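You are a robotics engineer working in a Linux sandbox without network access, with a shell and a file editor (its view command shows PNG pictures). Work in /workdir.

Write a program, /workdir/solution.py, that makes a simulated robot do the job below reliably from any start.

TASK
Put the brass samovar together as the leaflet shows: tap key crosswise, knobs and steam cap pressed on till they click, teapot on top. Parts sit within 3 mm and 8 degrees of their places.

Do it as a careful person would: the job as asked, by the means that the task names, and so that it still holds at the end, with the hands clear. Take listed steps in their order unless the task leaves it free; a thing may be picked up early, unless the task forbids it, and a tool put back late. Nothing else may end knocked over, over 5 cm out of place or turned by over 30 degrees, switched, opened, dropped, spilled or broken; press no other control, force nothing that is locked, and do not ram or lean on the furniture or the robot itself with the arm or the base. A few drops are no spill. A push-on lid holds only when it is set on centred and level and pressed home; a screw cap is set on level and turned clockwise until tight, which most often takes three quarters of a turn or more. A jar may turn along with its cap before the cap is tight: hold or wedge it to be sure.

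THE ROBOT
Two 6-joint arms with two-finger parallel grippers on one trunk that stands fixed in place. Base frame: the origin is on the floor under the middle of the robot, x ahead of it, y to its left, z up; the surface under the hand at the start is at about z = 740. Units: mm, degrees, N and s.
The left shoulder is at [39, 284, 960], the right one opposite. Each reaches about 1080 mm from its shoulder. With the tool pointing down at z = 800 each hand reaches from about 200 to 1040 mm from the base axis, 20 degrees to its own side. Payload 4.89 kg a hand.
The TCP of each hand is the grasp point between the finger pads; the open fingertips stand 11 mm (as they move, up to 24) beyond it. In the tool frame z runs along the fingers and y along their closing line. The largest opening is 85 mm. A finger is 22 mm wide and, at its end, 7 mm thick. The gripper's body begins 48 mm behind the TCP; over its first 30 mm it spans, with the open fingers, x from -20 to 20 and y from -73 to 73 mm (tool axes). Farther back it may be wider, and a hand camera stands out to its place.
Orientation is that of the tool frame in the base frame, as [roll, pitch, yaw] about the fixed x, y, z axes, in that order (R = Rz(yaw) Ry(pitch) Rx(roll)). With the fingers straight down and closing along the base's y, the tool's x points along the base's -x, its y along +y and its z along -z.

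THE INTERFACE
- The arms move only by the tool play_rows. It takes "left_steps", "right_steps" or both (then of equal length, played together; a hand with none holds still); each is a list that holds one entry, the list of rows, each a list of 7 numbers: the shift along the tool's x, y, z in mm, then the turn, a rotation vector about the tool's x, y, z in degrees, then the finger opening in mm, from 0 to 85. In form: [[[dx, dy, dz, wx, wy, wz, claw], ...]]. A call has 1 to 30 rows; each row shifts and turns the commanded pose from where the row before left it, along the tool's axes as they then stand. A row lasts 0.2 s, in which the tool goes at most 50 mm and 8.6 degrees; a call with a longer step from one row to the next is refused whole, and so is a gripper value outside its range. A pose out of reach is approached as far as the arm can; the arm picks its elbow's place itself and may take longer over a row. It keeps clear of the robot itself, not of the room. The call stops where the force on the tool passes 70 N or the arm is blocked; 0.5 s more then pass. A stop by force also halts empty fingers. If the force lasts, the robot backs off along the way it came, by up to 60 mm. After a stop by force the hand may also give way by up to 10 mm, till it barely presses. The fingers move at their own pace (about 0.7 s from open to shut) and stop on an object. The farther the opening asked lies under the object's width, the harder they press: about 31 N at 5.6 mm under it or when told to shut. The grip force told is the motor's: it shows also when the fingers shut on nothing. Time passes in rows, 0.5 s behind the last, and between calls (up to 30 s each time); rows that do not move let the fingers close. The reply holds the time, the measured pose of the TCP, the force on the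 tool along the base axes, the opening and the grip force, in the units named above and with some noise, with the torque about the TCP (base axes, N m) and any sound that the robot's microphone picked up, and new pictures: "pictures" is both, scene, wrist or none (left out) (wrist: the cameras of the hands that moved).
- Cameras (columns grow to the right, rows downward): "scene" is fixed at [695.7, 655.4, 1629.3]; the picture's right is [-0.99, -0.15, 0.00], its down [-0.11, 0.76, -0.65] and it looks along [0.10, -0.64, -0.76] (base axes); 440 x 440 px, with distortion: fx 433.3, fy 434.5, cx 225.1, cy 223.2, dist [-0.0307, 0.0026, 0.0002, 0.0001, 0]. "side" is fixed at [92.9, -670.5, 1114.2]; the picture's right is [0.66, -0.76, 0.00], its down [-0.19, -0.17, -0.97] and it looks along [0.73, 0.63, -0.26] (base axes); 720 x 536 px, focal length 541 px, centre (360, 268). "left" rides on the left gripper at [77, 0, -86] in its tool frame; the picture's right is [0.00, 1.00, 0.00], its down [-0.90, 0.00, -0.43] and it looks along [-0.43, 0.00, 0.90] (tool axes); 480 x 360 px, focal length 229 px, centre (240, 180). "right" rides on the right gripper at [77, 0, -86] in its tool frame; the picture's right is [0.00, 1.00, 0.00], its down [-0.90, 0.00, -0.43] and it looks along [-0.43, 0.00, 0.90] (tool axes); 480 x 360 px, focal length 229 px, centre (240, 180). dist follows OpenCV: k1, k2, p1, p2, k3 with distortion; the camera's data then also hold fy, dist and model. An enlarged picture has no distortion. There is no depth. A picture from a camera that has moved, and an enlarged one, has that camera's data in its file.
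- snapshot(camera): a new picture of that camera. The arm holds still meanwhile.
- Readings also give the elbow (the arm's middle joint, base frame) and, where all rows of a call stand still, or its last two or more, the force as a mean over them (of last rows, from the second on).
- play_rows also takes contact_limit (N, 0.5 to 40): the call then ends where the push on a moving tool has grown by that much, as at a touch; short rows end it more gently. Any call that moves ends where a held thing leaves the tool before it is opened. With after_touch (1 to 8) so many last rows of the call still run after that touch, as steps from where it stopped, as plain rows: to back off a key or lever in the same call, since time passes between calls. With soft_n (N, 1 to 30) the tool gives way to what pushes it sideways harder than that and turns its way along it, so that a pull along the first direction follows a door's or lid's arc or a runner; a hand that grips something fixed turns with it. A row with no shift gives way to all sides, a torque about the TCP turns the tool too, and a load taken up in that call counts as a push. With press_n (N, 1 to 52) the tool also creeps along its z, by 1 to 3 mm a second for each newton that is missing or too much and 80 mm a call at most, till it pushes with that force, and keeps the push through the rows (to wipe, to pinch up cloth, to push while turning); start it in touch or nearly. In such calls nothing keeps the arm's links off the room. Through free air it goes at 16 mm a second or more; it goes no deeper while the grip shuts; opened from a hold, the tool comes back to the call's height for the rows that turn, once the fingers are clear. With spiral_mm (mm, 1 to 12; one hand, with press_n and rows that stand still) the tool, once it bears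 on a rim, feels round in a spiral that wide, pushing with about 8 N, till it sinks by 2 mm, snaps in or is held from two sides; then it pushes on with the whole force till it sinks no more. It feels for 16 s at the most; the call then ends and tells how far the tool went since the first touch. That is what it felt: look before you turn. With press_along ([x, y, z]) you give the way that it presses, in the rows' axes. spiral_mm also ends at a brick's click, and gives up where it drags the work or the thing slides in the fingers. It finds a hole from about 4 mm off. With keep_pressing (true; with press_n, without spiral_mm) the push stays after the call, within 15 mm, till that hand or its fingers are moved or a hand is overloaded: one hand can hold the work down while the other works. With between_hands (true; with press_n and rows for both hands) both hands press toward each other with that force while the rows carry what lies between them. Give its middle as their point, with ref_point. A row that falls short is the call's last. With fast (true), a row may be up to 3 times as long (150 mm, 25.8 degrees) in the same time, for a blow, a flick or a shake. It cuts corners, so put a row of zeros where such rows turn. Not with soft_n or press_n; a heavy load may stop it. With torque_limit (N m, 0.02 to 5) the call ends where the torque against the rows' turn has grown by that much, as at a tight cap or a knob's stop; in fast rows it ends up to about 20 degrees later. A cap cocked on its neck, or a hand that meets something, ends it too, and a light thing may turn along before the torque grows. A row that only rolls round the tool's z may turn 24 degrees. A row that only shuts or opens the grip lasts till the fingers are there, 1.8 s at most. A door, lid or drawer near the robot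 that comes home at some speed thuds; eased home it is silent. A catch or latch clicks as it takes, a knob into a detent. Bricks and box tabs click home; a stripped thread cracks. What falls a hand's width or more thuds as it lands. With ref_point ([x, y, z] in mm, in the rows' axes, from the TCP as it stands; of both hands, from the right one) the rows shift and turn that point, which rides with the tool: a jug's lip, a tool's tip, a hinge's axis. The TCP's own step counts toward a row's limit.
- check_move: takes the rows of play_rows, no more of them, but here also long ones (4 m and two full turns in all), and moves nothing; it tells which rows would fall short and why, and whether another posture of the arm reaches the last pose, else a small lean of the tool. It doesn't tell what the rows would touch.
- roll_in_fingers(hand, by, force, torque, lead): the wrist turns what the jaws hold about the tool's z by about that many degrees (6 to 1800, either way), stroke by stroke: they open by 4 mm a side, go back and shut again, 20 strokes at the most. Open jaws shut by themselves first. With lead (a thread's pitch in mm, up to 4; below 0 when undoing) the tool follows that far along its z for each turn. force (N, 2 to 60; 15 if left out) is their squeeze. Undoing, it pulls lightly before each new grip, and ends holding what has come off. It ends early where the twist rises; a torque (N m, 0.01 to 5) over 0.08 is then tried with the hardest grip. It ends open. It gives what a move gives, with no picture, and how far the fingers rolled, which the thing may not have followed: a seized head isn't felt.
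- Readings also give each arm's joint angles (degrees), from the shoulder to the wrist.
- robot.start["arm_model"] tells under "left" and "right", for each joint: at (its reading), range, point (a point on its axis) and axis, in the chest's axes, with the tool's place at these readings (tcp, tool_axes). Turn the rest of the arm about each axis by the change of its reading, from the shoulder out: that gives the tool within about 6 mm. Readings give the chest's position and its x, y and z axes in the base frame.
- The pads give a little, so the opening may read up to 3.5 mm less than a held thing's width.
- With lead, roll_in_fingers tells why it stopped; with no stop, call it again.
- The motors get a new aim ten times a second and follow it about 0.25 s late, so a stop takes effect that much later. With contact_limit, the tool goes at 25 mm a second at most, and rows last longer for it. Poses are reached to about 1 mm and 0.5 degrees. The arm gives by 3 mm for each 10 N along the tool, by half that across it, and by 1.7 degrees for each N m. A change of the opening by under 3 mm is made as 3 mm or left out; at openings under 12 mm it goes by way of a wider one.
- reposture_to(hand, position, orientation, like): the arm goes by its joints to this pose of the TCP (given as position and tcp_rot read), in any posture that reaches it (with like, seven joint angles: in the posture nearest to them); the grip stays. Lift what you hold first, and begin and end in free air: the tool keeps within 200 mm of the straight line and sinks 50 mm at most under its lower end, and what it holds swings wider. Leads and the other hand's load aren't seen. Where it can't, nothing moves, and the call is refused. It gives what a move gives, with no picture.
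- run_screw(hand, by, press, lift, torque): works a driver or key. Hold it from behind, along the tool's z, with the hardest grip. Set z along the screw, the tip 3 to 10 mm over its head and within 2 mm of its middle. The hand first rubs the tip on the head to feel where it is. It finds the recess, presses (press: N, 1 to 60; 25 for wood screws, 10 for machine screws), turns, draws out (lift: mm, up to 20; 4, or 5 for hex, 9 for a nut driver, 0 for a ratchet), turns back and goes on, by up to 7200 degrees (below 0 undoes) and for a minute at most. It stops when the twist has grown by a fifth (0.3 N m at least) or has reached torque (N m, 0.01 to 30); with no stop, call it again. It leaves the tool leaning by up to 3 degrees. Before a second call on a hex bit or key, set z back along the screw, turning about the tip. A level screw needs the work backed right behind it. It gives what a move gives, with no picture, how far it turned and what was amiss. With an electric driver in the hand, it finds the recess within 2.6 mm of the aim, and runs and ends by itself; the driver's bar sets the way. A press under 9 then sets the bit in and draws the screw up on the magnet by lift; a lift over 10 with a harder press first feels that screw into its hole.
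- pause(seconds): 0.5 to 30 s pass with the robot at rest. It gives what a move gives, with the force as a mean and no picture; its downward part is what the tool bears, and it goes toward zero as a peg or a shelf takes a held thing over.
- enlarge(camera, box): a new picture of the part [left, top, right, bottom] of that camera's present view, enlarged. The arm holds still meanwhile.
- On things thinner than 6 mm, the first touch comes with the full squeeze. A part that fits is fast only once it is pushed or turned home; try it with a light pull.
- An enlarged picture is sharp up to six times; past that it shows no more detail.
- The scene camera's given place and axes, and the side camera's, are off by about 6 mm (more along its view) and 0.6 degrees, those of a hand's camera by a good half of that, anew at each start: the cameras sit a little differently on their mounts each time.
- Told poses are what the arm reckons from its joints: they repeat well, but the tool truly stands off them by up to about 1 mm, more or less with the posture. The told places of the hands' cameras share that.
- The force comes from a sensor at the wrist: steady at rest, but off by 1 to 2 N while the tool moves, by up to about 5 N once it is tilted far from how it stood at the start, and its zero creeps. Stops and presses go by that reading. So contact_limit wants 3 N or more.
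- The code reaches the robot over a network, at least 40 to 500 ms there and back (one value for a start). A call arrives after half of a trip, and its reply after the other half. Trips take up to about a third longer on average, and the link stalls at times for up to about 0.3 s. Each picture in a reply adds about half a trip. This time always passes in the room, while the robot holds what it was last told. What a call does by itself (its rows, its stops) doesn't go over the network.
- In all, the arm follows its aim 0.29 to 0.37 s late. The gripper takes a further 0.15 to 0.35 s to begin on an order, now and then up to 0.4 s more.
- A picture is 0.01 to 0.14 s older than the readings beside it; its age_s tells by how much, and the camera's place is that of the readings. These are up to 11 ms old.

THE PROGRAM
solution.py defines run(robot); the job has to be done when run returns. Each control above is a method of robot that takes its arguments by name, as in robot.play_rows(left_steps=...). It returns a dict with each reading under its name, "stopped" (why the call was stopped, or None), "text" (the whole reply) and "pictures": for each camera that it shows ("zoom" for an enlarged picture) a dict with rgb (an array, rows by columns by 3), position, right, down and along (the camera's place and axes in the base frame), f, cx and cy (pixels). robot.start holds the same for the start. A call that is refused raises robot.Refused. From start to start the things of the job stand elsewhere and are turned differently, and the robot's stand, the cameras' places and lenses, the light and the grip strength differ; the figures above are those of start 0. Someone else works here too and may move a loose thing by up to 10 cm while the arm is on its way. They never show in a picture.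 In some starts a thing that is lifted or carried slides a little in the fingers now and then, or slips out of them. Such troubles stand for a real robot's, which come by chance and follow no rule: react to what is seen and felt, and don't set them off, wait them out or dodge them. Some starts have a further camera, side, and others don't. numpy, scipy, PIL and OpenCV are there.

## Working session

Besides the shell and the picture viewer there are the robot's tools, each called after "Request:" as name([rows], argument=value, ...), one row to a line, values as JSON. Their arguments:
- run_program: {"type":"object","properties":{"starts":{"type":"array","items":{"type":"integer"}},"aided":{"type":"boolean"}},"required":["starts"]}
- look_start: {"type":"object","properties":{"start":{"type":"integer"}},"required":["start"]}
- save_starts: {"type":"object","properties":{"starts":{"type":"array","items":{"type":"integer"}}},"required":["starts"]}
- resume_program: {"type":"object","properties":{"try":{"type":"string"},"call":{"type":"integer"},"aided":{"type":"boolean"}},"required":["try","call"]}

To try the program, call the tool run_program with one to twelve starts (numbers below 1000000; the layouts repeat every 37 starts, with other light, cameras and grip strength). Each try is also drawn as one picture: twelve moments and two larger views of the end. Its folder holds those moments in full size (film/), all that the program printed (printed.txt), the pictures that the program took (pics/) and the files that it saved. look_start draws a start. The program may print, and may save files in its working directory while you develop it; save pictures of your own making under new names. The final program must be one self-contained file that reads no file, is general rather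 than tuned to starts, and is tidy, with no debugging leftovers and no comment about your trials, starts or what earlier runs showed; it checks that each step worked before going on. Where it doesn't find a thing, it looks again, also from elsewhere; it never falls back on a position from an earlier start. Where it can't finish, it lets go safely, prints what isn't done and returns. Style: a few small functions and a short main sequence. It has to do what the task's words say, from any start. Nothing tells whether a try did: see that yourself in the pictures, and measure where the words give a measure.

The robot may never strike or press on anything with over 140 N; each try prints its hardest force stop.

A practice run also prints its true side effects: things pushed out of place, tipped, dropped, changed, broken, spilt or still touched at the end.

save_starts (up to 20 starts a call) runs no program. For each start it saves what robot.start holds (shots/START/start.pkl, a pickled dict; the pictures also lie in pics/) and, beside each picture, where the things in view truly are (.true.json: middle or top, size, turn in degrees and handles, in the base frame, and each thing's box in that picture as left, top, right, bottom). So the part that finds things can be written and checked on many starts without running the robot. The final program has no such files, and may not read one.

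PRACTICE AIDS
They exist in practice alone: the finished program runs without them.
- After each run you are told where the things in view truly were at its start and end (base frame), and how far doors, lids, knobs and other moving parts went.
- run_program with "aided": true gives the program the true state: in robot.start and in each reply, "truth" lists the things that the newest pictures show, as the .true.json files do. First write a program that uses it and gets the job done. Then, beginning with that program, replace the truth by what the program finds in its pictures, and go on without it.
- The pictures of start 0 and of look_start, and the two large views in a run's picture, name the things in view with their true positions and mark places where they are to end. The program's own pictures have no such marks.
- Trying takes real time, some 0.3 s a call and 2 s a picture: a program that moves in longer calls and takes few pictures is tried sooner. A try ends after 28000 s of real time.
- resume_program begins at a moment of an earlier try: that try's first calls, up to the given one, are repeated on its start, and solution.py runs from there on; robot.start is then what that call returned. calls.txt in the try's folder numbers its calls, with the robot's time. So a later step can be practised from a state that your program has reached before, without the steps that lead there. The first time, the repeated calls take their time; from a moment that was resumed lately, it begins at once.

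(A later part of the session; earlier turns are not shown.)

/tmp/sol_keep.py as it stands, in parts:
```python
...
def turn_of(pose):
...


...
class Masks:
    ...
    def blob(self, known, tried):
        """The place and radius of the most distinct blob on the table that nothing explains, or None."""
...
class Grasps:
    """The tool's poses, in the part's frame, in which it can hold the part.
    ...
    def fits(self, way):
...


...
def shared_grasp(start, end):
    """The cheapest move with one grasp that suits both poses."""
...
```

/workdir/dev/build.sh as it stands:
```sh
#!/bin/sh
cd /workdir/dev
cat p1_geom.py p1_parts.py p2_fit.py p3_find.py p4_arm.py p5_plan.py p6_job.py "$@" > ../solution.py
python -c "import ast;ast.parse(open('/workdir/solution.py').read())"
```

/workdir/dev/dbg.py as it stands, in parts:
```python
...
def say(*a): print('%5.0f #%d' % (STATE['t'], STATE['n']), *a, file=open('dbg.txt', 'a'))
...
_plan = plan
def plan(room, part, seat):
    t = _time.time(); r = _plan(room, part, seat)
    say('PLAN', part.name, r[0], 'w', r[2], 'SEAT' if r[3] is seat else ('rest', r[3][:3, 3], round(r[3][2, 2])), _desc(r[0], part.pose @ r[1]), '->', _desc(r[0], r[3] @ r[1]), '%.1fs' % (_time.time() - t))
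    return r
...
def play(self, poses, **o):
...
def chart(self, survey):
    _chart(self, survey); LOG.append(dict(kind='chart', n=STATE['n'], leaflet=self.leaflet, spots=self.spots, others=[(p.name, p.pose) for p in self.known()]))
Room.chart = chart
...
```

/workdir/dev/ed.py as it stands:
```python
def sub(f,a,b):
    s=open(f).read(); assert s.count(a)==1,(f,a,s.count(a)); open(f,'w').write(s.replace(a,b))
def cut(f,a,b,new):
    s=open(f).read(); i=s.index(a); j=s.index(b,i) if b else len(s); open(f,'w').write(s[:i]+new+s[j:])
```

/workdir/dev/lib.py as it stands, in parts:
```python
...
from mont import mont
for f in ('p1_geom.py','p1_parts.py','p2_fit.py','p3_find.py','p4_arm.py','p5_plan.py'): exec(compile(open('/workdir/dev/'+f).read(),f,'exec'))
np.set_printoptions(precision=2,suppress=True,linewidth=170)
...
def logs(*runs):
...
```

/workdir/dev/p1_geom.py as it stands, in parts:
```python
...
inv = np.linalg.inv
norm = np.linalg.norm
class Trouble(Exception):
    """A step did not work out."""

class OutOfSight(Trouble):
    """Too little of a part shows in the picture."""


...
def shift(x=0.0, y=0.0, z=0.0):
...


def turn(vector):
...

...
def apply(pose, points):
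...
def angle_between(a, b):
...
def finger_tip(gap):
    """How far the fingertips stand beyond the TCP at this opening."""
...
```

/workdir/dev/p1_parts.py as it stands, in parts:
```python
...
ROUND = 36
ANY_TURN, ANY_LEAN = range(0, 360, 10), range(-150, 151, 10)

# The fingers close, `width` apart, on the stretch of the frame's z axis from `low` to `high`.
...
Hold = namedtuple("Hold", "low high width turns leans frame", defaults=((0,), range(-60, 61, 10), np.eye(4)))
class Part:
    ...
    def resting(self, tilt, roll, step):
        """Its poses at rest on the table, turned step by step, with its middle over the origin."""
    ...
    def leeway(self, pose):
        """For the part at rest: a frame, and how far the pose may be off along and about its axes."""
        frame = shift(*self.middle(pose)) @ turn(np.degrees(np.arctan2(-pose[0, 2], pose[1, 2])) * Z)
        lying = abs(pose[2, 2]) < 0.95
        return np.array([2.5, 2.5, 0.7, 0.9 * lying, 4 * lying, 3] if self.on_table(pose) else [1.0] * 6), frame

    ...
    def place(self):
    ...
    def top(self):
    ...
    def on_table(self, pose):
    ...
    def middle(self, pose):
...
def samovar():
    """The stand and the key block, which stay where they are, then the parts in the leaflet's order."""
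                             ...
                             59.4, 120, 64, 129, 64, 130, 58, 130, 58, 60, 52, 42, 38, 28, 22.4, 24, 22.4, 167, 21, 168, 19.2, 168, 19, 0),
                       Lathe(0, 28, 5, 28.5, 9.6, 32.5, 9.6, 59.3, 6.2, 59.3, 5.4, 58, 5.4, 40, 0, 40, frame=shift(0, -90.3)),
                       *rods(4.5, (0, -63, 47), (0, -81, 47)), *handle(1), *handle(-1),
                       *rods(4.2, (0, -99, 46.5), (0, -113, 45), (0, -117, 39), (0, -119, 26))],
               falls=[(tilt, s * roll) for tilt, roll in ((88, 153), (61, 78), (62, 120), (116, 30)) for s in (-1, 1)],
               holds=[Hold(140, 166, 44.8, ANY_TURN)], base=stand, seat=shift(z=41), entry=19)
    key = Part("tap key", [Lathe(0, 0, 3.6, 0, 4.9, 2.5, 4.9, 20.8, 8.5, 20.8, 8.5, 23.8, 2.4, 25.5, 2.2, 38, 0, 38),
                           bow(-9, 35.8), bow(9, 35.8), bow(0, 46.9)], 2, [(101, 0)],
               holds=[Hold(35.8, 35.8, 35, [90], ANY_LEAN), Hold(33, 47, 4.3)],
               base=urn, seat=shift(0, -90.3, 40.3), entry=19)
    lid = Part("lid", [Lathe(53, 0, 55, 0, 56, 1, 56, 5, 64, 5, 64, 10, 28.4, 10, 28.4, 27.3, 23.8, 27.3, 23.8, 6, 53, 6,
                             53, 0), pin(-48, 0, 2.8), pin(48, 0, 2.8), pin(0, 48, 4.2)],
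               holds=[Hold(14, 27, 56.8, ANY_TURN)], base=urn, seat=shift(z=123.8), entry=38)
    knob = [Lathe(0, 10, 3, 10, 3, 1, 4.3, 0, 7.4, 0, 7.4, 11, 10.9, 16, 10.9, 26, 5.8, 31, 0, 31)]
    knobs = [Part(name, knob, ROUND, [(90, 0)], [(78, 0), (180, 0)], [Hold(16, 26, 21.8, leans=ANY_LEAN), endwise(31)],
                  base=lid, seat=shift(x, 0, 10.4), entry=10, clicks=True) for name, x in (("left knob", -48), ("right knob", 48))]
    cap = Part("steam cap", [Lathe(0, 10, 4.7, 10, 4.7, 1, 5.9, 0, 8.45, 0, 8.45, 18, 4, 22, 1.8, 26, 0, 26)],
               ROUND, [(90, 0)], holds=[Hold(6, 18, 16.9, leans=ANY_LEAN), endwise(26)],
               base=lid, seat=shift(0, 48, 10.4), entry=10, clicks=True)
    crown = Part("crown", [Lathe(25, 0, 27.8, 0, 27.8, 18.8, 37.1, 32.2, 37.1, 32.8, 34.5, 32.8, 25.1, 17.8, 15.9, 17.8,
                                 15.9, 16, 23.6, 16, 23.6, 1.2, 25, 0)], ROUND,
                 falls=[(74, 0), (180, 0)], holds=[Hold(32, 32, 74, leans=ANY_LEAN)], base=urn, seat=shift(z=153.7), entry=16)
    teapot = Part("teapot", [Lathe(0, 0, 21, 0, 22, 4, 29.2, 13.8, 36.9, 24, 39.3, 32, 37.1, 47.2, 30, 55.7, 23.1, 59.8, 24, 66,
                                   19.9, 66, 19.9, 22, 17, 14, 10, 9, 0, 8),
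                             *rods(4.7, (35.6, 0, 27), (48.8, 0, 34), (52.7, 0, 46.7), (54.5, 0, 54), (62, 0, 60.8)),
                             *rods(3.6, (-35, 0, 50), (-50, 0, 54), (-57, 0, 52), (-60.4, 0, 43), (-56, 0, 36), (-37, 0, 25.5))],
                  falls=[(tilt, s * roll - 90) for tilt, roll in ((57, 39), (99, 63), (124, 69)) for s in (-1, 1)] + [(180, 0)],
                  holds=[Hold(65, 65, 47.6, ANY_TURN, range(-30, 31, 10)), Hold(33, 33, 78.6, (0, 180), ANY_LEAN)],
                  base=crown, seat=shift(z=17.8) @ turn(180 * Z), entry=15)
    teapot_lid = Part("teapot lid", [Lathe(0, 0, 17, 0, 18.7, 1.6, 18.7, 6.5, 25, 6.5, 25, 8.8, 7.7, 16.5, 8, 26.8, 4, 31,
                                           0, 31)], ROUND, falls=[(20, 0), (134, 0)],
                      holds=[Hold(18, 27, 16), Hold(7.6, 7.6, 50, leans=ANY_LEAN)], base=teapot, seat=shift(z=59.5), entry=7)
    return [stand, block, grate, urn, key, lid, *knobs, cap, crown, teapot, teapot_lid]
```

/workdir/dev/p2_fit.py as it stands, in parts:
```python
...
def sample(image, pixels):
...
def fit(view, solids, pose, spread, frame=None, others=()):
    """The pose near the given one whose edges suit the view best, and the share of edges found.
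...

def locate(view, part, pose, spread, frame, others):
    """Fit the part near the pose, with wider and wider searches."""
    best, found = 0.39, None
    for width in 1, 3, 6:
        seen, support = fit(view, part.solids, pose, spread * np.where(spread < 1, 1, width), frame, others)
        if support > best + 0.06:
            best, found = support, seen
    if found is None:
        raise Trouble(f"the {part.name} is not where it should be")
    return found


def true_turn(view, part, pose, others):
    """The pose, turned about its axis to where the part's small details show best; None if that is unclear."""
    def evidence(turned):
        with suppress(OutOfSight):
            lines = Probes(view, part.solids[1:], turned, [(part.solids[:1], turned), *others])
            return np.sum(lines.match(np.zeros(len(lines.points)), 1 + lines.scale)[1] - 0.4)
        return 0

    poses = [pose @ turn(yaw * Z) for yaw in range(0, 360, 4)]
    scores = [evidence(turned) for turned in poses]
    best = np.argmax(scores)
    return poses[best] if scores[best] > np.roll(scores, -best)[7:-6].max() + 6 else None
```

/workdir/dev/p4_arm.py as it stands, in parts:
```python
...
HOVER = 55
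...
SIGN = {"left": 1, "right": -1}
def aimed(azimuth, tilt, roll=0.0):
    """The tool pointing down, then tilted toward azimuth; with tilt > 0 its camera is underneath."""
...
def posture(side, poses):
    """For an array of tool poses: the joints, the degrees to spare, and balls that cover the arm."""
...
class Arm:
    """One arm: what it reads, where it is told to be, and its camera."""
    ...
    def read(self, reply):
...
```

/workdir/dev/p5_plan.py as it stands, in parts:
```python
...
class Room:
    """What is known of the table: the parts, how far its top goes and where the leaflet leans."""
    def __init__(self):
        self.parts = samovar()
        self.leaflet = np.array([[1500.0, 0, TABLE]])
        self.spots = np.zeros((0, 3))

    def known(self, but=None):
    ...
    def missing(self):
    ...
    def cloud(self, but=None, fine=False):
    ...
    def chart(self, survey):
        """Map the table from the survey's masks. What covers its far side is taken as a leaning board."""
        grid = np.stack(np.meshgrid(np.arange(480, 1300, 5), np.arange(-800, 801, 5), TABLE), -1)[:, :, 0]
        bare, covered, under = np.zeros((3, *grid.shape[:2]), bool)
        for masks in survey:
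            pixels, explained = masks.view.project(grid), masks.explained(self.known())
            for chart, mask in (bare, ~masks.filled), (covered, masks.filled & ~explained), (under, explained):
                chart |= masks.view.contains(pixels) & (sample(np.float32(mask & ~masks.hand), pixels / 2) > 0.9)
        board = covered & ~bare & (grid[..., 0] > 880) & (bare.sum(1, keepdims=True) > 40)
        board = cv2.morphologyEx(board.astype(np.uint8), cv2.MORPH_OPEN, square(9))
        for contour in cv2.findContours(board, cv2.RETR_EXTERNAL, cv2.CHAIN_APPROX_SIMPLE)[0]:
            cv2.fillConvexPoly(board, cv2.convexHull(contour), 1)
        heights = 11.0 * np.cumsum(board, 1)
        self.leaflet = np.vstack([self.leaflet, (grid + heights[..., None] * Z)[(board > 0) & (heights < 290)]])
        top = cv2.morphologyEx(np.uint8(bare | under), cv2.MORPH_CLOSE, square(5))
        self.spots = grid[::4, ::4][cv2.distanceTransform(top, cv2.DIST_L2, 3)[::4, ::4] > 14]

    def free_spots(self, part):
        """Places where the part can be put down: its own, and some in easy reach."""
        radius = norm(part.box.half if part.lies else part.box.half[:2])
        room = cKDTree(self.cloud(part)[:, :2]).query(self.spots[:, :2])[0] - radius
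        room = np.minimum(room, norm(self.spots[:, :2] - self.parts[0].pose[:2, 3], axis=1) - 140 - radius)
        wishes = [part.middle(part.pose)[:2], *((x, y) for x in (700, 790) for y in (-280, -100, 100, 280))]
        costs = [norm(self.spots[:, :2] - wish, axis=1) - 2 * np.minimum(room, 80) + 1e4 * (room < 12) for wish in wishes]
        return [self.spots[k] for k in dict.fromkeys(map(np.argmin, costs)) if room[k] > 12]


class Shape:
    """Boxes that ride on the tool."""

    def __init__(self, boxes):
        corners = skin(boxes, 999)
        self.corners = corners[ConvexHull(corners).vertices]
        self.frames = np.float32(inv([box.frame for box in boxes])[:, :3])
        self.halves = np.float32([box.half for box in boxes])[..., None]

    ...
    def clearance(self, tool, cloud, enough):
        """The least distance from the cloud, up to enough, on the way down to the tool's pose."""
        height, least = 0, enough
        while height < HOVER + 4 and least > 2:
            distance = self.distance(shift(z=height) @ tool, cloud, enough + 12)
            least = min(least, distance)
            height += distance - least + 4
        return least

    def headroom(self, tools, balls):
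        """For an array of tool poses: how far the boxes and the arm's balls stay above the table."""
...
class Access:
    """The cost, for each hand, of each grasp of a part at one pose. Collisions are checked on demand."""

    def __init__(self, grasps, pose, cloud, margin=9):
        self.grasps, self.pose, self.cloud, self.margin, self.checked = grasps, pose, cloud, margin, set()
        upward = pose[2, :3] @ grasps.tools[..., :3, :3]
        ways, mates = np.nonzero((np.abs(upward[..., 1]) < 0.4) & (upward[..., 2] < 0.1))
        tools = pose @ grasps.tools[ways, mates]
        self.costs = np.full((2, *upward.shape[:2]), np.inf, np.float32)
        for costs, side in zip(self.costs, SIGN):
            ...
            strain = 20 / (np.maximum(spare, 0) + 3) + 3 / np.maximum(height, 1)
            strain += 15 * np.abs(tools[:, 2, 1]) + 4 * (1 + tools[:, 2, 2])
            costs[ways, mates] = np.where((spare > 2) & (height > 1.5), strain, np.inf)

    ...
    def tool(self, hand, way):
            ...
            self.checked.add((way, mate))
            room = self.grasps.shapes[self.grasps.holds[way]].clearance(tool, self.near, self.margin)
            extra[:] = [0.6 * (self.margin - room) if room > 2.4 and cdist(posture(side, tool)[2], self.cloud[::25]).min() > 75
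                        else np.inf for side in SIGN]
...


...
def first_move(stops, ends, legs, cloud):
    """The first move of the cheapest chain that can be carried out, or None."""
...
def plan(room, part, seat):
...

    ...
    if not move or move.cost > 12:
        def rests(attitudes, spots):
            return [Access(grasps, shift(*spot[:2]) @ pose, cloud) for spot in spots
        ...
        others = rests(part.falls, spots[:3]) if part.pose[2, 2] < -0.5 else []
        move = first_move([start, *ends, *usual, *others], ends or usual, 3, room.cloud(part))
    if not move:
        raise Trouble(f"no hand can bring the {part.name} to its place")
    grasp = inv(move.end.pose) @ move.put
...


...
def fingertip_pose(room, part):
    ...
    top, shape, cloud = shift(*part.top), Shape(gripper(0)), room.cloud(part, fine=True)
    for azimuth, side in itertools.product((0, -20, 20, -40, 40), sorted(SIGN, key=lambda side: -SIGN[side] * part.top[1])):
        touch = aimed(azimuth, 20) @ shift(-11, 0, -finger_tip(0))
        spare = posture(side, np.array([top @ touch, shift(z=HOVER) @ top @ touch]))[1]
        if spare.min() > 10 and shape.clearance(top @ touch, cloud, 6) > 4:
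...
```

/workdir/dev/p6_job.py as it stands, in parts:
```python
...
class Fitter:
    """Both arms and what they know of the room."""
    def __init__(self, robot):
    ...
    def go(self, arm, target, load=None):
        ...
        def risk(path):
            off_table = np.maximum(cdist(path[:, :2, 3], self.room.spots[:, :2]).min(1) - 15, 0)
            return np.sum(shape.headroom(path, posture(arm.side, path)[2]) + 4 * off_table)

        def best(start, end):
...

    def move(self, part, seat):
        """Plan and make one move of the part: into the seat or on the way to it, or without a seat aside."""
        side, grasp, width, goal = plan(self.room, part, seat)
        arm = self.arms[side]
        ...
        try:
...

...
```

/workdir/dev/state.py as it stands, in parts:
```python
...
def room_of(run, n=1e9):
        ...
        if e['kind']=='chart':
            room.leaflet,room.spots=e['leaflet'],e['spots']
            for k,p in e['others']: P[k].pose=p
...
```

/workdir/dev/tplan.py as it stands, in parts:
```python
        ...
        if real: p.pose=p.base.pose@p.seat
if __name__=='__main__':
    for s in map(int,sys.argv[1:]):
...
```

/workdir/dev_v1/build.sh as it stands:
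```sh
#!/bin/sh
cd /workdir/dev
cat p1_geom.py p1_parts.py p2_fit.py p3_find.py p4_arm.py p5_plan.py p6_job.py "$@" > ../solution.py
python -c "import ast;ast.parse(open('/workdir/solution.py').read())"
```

View /tmp/m.png

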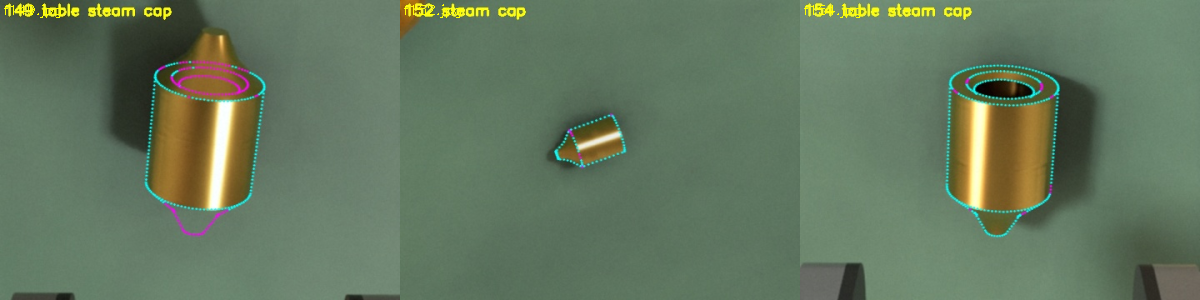

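```bash
cd /workdir/dev && rm -f p6_old.py && cp -r /workdir/dev /workdir/dev_v2 && python - <<'EOF'
from ed import *
# --- perception
sub('p1_parts.py','0.9 * lying, 4 * lying, 3]','0.9 * lying, 0.9 * lying, 3]')
cut('p2_fit.py','def locate(','def true_turn','''def locate(view, part, pose, spread, frame, others):
    """Fit the part near the pose, with wider and wider searches. One that lies on the table may also lie end for end."""
    poses = [pose]
    if abs(pose[2, 2]) < 0.3 and part.on_table(pose):
        poses.append(frame @ turn(180 * Z) @ inv(frame) @ pose)
    best, found = 0.39, None
    for width, start in itertools.product((1, 3, 6), poses):
        with suppress(*[OutOfSight] * (start is not pose)):
            seen, support = fit(view, part.solids, start, spread * np.where(spread < 1, 1, width), frame, others)
            if support > best + 0.06:
                best, found = support, seen
    if found is None:
        raise Trouble(f"the {part.name} is not where it should be")
    return found


''')
sub('p2_fit.py','''        with suppress(*[OutOfSight] * (start is not pose)):
            seen, support = fit(view, part.solids, start, spread * np.where(spread < 1, 1, width), frame, others)
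            if support > best + 0.06:
                best, found = support, seen
''','''        seen, support = fit(view, part.solids, start, spread * np.where(spread < 1, 1, width), frame, others)
        if support > best + 0.06:
            best, found = support, seen
''')
# --- holds
sub('p1_parts.py','ANY_TURN, ANY_LEAN = range(0, 360, 10), range(-150, 151, 10)','ANY_TURN, ANY_LEAN = range(0, 360, 10), range(-150, 151, 10)\nSOME_TURNS, SOME_LEANS = ANY_TURN[::2], range(-160, 161, 20)')
sub('p1_parts.py','Hold(33, 47, 4.3)],','Hold(33, 47, 4.3), Hold(10, 10, 9.8, [90], ANY_LEAN)],')
sub('p1_parts.py','holds=[Hold(32, 32, 74, leans=ANY_LEAN)], base=urn','holds=[Hold(32, 32, 74, leans=ANY_LEAN), Hold(3, 17, 55.6, leans=ANY_LEAN)],\n                 base=urn')
sub('p1_parts.py','Hold(33, 33, 78.6, (0, 180), ANY_LEAN)],','Hold(33, 33, 78.6, SOME_TURNS, SOME_LEANS),\n                         Hold(65, 65, 47.6, SOME_TURNS, (-90, -70, -50, 50, 70, 90))],')
# --- room
sub('p5_plan.py','        self.spots = np.zeros((0, 3))\n','        self.spots, self.inland = np.zeros((0, 3)), None\n')
sub('p5_plan.py','''        self.spots = grid[::4, ::4][cv2.distanceTransform(top, cv2.DIST_L2, 3)[::4, ::4] > 14]
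''','''        self.inland = 5 * cv2.distanceTransform(top, cv2.DIST_L2, 3)
        self.spots = grid[::4, ::4][self.inland[::4, ::4] > 70]

    def danger(self, points):
        """How easily a part that fell at these points would go over the table's edge, from 0 to 1."""
        return np.exp(-sample(self.inland, (points[None, :, :2] - (480, -800)) / 5)[0] / 90)
''')
cut('p5_plan.py','    def free_spots','class Shape','''    def free_spots(self, part, avoid):
        """Places where the part can be put down, well away from the part to avoid: its own, and some in easy reach."""
        radius = norm(part.box.half if part.lies else part.box.half[:2])
        room = cKDTree(self.cloud(part)[:, :2]).query(self.spots[:, :2])[0] - radius
        for other in {self.parts[0], avoid} - {None}:
            room = np.minimum(room, norm((self.spots - other.middle(other.pose))[:, :2], axis=1) - 140 - radius)
        appeal = 2 * np.minimum(room, 80) - 200 * self.danger(self.spots) - 1e4 * (room < 12)
        wishes = [part.middle(part.pose)[:2], *((x, y) for x in (700, 790) for y in (-280, -100, 100, 280))]
        picks = [np.argmax(appeal - norm(self.spots[:, :2] - wish, axis=1)) for wish in wishes]
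        return np.array([self.spots[k] for k in dict.fromkeys(picks) if room[k] > 12]).reshape(-1, 3)


''')
sub('p5_plan.py','def __init__(self, grasps, pose, cloud, margin=9):','def __init__(self, grasps, pose, cloud, margin=9, toll=0):')
sub('p5_plan.py','strain += 15 * np.abs(tools[:, 2, 1]) + 4 * (1 + tools[:, 2, 2])','strain += 15 * np.abs(tools[:, 2, 1]) + 4 * (1 + tools[:, 2, 2]) + toll')
sub('p5_plan.py','''            room = self.grasps.shapes[self.grasps.holds[way]].clearance(tool, self.near, self.margin)
''','''            shape = self.grasps.shapes[self.grasps.holds[way]]
            own = apply(self.pose, self.grasps.part.skin)
            room = shape.clearance(tool, self.near, self.margin) * (shape.clearance(tool, own, 3) > 1.5)
''')
sub('p5_plan.py','while height < HOVER + 4 and least > 2:','while height < HOVER + 4 and least > 1:')
sub('p5_plan.py','''def plan(room, part, seat):
    """The part's next move toward the seat; without a seat, to anywhere clear of the samovar.
''','''def plan(room, part, seat, avoid=None):
    """The part's next move toward the seat; without a seat, to anywhere clear of the samovar and the part to avoid.
''')
cut('p5_plan.py','        def rests(','        move = first_move([start, *ends, *usual','''        def rests(attitudes, count):
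            return [Access(grasps, shift(*spot[:2]) @ pose, cloud, toll=toll) for spot, toll in zip(spots[:count], tolls)
                    for attitude in attitudes for pose in part.resting(*attitude, 30)]
        spots = room.free_spots(part, avoid)
        tolls = 3 * room.danger(spots) + norm((spots - part.middle(part.pose))[:, :2], axis=1) / 150
        usual = rests([(0, 0), *part.lies], len(spots))
        others = rests(part.falls, 3) if part.pose[2, 2] < 0.9 else []
''')
cut('p5_plan.py','    for azimuth, side in itertools.product((0, -20','        spare = posture(side, np.array([top','''    sides = sorted(SIGN, key=lambda side: -SIGN[side] * part.top[1])
    for tilt, azimuth, side in itertools.product((20, 30, 12), sorted(range(-100, 101, 20), key=abs), sides):
        touch = aimed(azimuth, tilt) @ shift(-11, 0, -finger_tip(0))
''')
sub('p1_geom.py','''class OutOfSight(Trouble):''','''class NoWay(Trouble):
    """No hand can make the move."""


class OutOfSight(Trouble):''')
sub('p5_plan.py','raise Trouble(f"no hand can bring','raise NoWay(f"no hand can bring')
# --- job
sub('p6_job.py','''            off_table = np.maximum(cdist(path[:, :2, 3], self.room.spots[:, :2]).min(1) - 15, 0)
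            return np.sum(shape.headroom(path, posture(arm.side, path)[2]) + 4 * off_table)
''','''            return (shape.headroom(path, posture(arm.side, path)[2]) + 30) @ (self.room.danger(path[:, :3, 3]) + 0.1)
''')
sub('p6_job.py','def move(self, part, seat):','def move(self, part, seat, avoid=None):')
sub('p6_job.py','plan(self.room, part, seat)','plan(self.room, part, seat, avoid)')
sub('dbg.py','def plan(room, part, seat):\n    t = _time.time(); r = _plan(room, part, seat)','def plan(room, part, seat, avoid=None):\n    t = _time.time(); r = _plan(room, part, seat, avoid)')
sub('dbg.py',"leaflet=self.leaflet, spots=self.spots,","leaflet=self.leaflet, spots=self.spots, inland=self.inland,")
sub('state.py',"room.leaflet,room.spots=e['leaflet'],e['spots']","""room.leaflet,room.spots=e['leaflet'],e['spots']; room.inland=e.get('inland')
            if room.inland is None:
                m=np.zeros((321,164),np.uint8); c=((room.spots[:,:2]-(480,-800))/5).astype(int); m[c[:,1],c[:,0]]=1
                m=np.uint8(cv2.distanceTransform(1-m,cv2.DIST_L2,3)<16); room.inland=5*cv2.distanceTransform(m,cv2.DIST_L2,3)""")
EOF
cat > mc.py <<'EOF'
"""Monte Carlo: drop a part somewhere along its way and see whether the planner recovers."""
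from state import *
import lib
RUNS=['026_start%d'%s for s in (37,38,39,40,4,45,46,47,48,49,50,51)]+['022_start%d'%s for s in (5,6,7,15)]
BASE={}
def fresh(run):
    if run not in BASE:
        n=[e['n'] for e in logs(run) if e['kind']=='chart'][0]; r,_=room_of(run,n); BASE[run]=(r.leaflet,r.spots,r.inland,[p.pose for p in r.parts])
    room=Room(); room.leaflet,room.spots,room.inland,poses=BASE[run]
    for p,q in zip(room.parts,poses): p.pose=q
    return room
def case(name,seed):
    rng=np.random.default_rng(seed); room=fresh(RUNS[seed%len(RUNS)]); k=[p.name for p in room.parts].index(name); part=room.parts[k]
    if room.missing(): return None
    for p in room.parts[2:k]: p.pose=p.place; p.mounted=True
    a,b=part.middle(part.pose),part.place[:3,3]; part.pose=None; tree=cKDTree(room.cloud(fine=True))
    atts=[(0,0)]*(not part.lies)+list(part.lies)*3+list(part.falls); att=atts[rng.integers(len(atts))]
    for _ in range(200):
        xy=(a+rng.uniform(.1,.9)*(b-a))[:2]+rng.normal(size=2)*45
        pose=shift(*xy)@turn(rng.uniform(0,360)*Z)@part.resting(*att,360)[0]
        c=apply(pose,part.skin)
        if room.danger(np.array([[*xy,0]]))[0]<.75 and tree.query(c)[0].min()>2 and norm(xy-room.parts[0].pose[:2,3])>60: break
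    else: return None
    part.pose=pose; return room,part,att
def solve(room,part,log):
    cleared=[]
    for leg in range(8):
        toppled=part.name=='urn' and part.pose[2,2]<.9; seat=None if toppled else part.place
        try: side,g,w,goal=lib.plan(room,part,seat)
        except NoWay:
            ns=[o for o in room.known(part) if o.base and not o.mounted and o not in cleared and cdist(apply(o.pose,o.coarse)[:,:2],[part.middle(part.pose)[:2]]).min()<170]
            if not ns: log.append('NOWAY'); return False
            o=min(ns,key=lambda o:norm(o.middle(o.pose)-part.middle(part.pose))); cleared.append(o)
            try: o.pose=lib.plan(room,o,None,part)[3]; log.append('clear '+o.name)
            except NoWay: log.append('stuck '+o.name)
            continue
        log.append('%s%.0f>%s'%(side[0],w,'seat' if goal is seat else '%.0f'%angle_between(goal[:3,2],Z))); part.pose=goal
        if goal is seat: return True
    return False
if __name__=='__main__':
    lo,hi=int(sys.argv[1]),int(sys.argv[2])
    for name in sys.argv[3:]:
        n=ok=0; T=0; L=0
        for seed in range(lo,hi):
            c=case(name,seed)
            if c is None: continue
            room,part,att=c; log=[]; t=time.time(); m=part.middle(part.pose); z=part.pose[:3,2]; r=solve(room,part,log); n+=1; ok+=r; T=max(T,time.time()-t); L+=len(log)
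            if not r or len(log)>3: print('  ',name,seed,'OK' if r else 'FAIL',att,'at',m[:2].round(),'rel',(m-room.parts[0].pose[:3,3])[:2].round(),'az %.0f'%np.degrees(np.arctan2(z[1],z[0])),' '.join(log),'%.0fs'%(time.time()-t),flush=True)
        print(name,ok,'of',n,'legs %.1f'%(L/n),'max %.0fs'%T,flush=True)
EOF
export OMP_NUM_THREADS=1; (timeout 550 python mc.py 0 24 "tap key" "left knob" grate crown > /tmp/a.txt 2>&1 &) ; timeout 550 python mc.py 0 24 teapot "teapot lid" "steam cap" > /tmp/b.txt 2>&1; sleep 2; cat /tmp/a.txt /tmp/b.txt
```

```text
   tap key 0 FAIL (101, 0) at [934.  15.] rel [63. 66.] az 113 NOWAY 1s
   tap key 1 FAIL (101, 0) at [787. -72.] rel [-84. -21.] az -68 stuck right knob clear steam cap clear lid NOWAY 19s
   tap key 3 FAIL (101, 0) at [733.  79.] rel [-87. -20.] az -146 clear teapot lid clear lid clear right knob clear left knob NOWAY 15s
   tap key 4 FAIL (101, 0) at [862. 143.] rel [41. 93.] az 39 NOWAY 1s
   tap key 5 FAIL (101, 0) at [749. 101.] rel [-73.  52.] az -161 NOWAY 1s
   tap key 7 FAIL (101, 0) at [757. -45.] rel [-64. -44.] az -72 clear left knob clear lid NOWAY 11s
   tap key 11 FAIL (101, 0) at [722.   8.] rel [-99. -41.] az -53 clear left knob clear right knob clear teapot lid clear steam cap clear lid NOWAY 19s
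   tap key 13 FAIL (101, 0) at [756.  76.] rel [-63.  77.] az -152 clear teapot lid clear left knob clear steam cap NOWAY 14s
   tap key 16 FAIL (101, 0) at [928.  46.] rel [57. 96.] az 44 NOWAY 1s
   tap key 19 FAIL (101, 0) at [745.  73.] rel [-75. -27.] az -68 clear teapot lid clear lid clear right knob clear left knob NOWAY 15s
   tap key 20 FAIL (101, 0) at [855. 132.] rel [33. 83.] az -33 NOWAY 1s
   tap key 22 FAIL (101, 0) at [852.  72.] rel [31. 73.] az -8 clear teapot lid NOWAY 3s
tap key 12 of 24 legs 2.2 max 19s
   left knob 0 FAIL (180, 0) at [920.  15.] rel [49. 65.] az 16 NOWAY 3s
   left knob 2 FAIL (180, 0) at [ 739. -350.] rel [-131. -300.] az 36 clear right knob clear crown NOWAY 12s
   left knob 3 FAIL (180, 0) at [716. -39.] rel [-105. -138.] az -146 clear right knob clear teapot lid clear steam cap NOWAY 15s
   left knob 7 FAIL (180, 0) at [798.  88.] rel [-23.  89.] az 107 NOWAY 3s
   left knob 13 FAIL (180, 0) at [868.  63.] rel [49. 65.] az -152 clear teapot lid NOWAY 6s
   left knob 15 FAIL (180, 0) at [786. -93.] rel [-88.   7.] az 26 clear right knob clear steam cap clear teapot lid NOWAY 13s
   left knob 17 FAIL (78, 0) at [978. -90.] rel [108. -39.] az -150 NOWAY 9s
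   left knob 18 FAIL (180, 0) at [ 845. -169.] rel [ -25. -120.] az 169 stuck steam cap NOWAY 7s
   left knob 20 FAIL (180, 0) at [ 640. -140.] rel [-182. -190.] az 70 clear steam cap clear crown NOWAY 10s
left knob 15 of 24 legs 1.8 max 19s
   grate 17 OK (132, 0) at [787. -63.] rel [-83. -12.] az 85 clear right knob r58>132 r58>20 r12>seat 19s
grate 24 of 24 legs 2.0 max 19s
   teapot 0 FAIL (124, -21) at [ 954. -286.] rel [  83. -235.] az 113 NOWAY 4s
   teapot 2 FAIL (124, -21) at [ 883. -462.] rel [  12. -412.] az 36 NOWAY 32s
   teapot 3 FAIL (124, -21) at [ 894. -244.] rel [  73. -343.] az -146 NOWAY 26s
   teapot 4 FAIL (124, -159) at [ 914. -144.] rel [  93. -193.] az 39 NOWAY 36s
   teapot 5 FAIL (124, -159) at [ 818. -255.] rel [  -3. -304.] az -162 NOWAY 38s
   teapot 7 FAIL (180, 0) at [ 813. -115.] rel [  -8. -114.] az -72 NOWAY 41s
   teapot 8 FAIL (124, -159) at [ 807. -123.] rel [ -13. -171.] az -141 NOWAY 34s
   teapot 10 FAIL (124, -21) at [ 829. -317.] rel [   9. -316.] az 5 NOWAY 31s
   teapot 13 FAIL (180, 0) at [901. -59.] rel [ 82. -57.] az 148 NOWAY 25s
   teapot 15 FAIL (180, 0) at [ 830. -223.] rel [ -43. -123.] az 26 NOWAY 29s
   teapot 16 FAIL (99, -27) at [ 962. -199.] rel [  91. -148.] az 44 NOWAY 18s
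   teapot 17 FAIL (124, -159) at [ 832. -428.] rel [ -38. -378.] az -103 NOWAY 32s
   teapot 18 FAIL (180, 0) at [ 916. -249.] rel [  46. -199.] az 169 NOWAY 27s
   teapot 20 FAIL (180, 0) at [ 904. -177.] rel [  82. -226.] az -33 NOWAY 49s
   teapot 21 FAIL (57, -51) at [756. -63.] rel [ -65. -112.] az 47 NOWAY 16s
   teapot 22 FAIL (124, -21) at [ 788. -383.] rel [ -34. -381.] az -15 NOWAY 28s
teapot 8 of 24 legs 1.3 max 49s
```

```bash
cd /workdir/dev && cat /tmp/a.txt /tmp/b.txt | grep -A30 -E '^(grate|teapot) [0-9]' | grep -v '^   teapot [0-9]'; cat > /tmp/t2.py <<'EOF'
import sys; sys.path.insert(0,'/workdir/dev')
from mc import *
import collections
def why(name,seed):
    room,part,att=case(name,seed); print(name,att)
    g=Grasps(part); cloud=room.cloud(part,fine=True); a=Access(g,part.pose,cloud); own=apply(part.pose,part.skin)
    C=collections.Counter()
    for h in (0,1):
      for w in np.nonzero(np.isfinite(a.costs[h].min(-1)))[0]:
        if not g.fits(w): C[h,g.holds[w],'nofit']+=1; continue
        T=part.pose@g.tools[w,a.costs[h,w].argmin()]; s=g.shapes[g.holds[w]]
        r='near' if s.clearance(T,a.near,9)<2.4 else 'own' if s.clearance(T,own,3)<1.5 else 'arm' if cdist(posture(list(SIGN)[h],T)[2],cloud[::25]).min()<75 else 'ok lean %d'%round(angle_between(g.tools[w,0,:3,2],-Z))
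        C[h,g.holds[w],r]+=1
    print(sorted(C.items()))
    print('   spots',room.free_spots(part,None)[:,:2].tolist())
    for att in [(0,0),*part.lies,*part.falls]:
        spot=room.free_spots(part,None)[0]; n=0
        for pose in part.resting(*att,30):
            b=Access(g,shift(*spot[:2])@pose,cloud); m=shared_grasp(a,b); n+=np.isfinite(m.cost)
        print('   ',att,n)
why('left knob',2); why('teapot',5)
EOF
OMP_NUM_THREADS=1 python /tmp/t2.py
```

```text
grate 24 of 24 legs 2.0 max 19s
teapot 8 of 24 legs 1.3 max 49s
left knob (180, 0)
[((0, 0, 'arm'), 12), ((0, 0, 'ok lean 130'), 6), ((0, 0, 'ok lean 140'), 12), ((0, 0, 'ok lean 150'), 14), ((1, 0, 'near'), 10), ((1, 0, 'ok lean 130'), 8), ((1, 0, 'ok lean 140'), 12), ((1, 0, 'ok lean 150'), 14)]
   spots [[720.0, -320.0], [700.0, -280.0], [680.0, -200.0], [700.0, 80.0], [840.0, 280.0], [780.0, -280.0], [760.0, -260.0], [840.0, 200.0]]
    (0, 0) 0
    (90, 0) 0
    (78, 0) 0
    (180, 0) 1
teapot (124, -159)
[((0, 1, 'nofit'), 24), ((0, 2, 'nofit'), 28), ((0, 2, 'own'), 4), ((1, 1, 'nofit'), 156), ((1, 1, 'ok lean 120'), 2), ((1, 1, 'ok lean 140'), 2), ((1, 1, 'own'), 8), ((1, 2, 'nofit'), 56), ((1, 2, 'own'), 8)]
   spots [[820.0, -260.0], [700.0, -280.0], [700.0, -220.0], [840.0, 340.0], [800.0, -280.0], [800.0, -240.0], [880.0, 340.0]]
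    (0, 0) 0
    (57, -129) 0
    (57, -51) 0
    (99, -153) 0
    (99, -27) 0
    (124, -159) 12
    (124, -21) 0
    (180, 0) 9
```

```bash
cd /workdir/dev && cat > inject.py <<'EOF'

# ======== development only: let go of each part once in mid-carry
DROPS = dict(rng=None, done=set(), part=None, names=DROP_NAMES)
_put = Fitter.put
def put(self, arm, part, held, goal):
    if DROPS['rng'] is None: DROPS['rng'] = np.random.default_rng(int(abs(part.place[1, 3]) * 1000 + arm.green[0] * 1e5))
    DROPS['part'] = part if part.name in DROPS['names'] and part.name not in DROPS['done'] and (goal is None or DROPS['rng'].random() < .3) else None
    DROPS['held'] = held
    return _put(self, arm, part, held, goal)
Fitter.put = put
_follow = Arm.follow
def follow(self, path):
    part, DROPS['part'] = DROPS['part'], None
    if part is None: return _follow(self, path)
    DROPS['done'].add(part.name)
    k = int(DROPS['rng'].integers(min(5, len(path) - 2), max(len(path) - 3, 6))); first = max(0, k - 24)
    if first: self.play(path[:first])
    rows = []
    for i, pose in enumerate(path[first:k + 4], first):
        step, self.aim = inv(self.aim) @ pose, pose
        rows.append([*step[:3, 3].tolist(), *turn_of(step).tolist(), float(0 if i < k - 2 else min(85, self.gap + 14))])
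    self.read(self.robot.play_rows(**{self.side + "_steps": [rows]})); self.aim = self.pose
    m = part.middle(path[min(k, len(path) - 1)] @ DROPS['held'])
    say('    DROP', part.name, 'row', k, 'of', len(path), 'at', m, 'rel', (m - part.place[:3, 3])[:2], [l for l in self.text.split('\n') if 'heard' in l])
    self.robot.pause(seconds=1)
    raise Trouble('dropped')
Arm.follow = follow
_mount = Fitter.mount
def mount(self, part):
    try: _mount(self, part)
    except Trouble as e:
        say('GAVEUP', part.name, e); print('GAVEUP', part.name, str(e)[-40:])
        if part.name in ('urn', 'lid', 'crown', 'teapot'): raise
        if part.pose is None: part.pose = shift(2000, 0, 0)
Fitter.mount = mount
EOF
cat > drops.sh <<'EOF'
#!/bin/sh
for r in "$@"; do echo "== $r"; awk '/DROP|SLIP/{f=1; print; next} f&&/blob.*\(/{print; next} /GAVEUP|STOP|Error|TROUBLE in (press|move : the (fing|.*(sit|go down|not where)))/{print} f&&/PLAN/{print} /snap|look put/{f=0}' /workdir/runs/$r/dbg.txt | sed "s/; the commanded.*//; s/array(//; s/ q6 *[-0-9]*//g; s/ sp[0-9]*//g; s/') 0\.\([0-9]*\) .*/ .\1/; s/blob \[[^]]*\] ('//; s/^ *[0-9]* //; s/\.[0-9]\b//g; s/  */ /g; s/['()]//g" | cut -c1-110; done
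EOF
chmod +x drops.sh; echo 'DROP_NAMES = ("grate","tap key","left knob","right knob","steam cap","crown","teapot","teapot lid")' > /tmp/names.py; ./build.sh dbg.py /tmp/names.py inject.py
```

```text
(no output)
```

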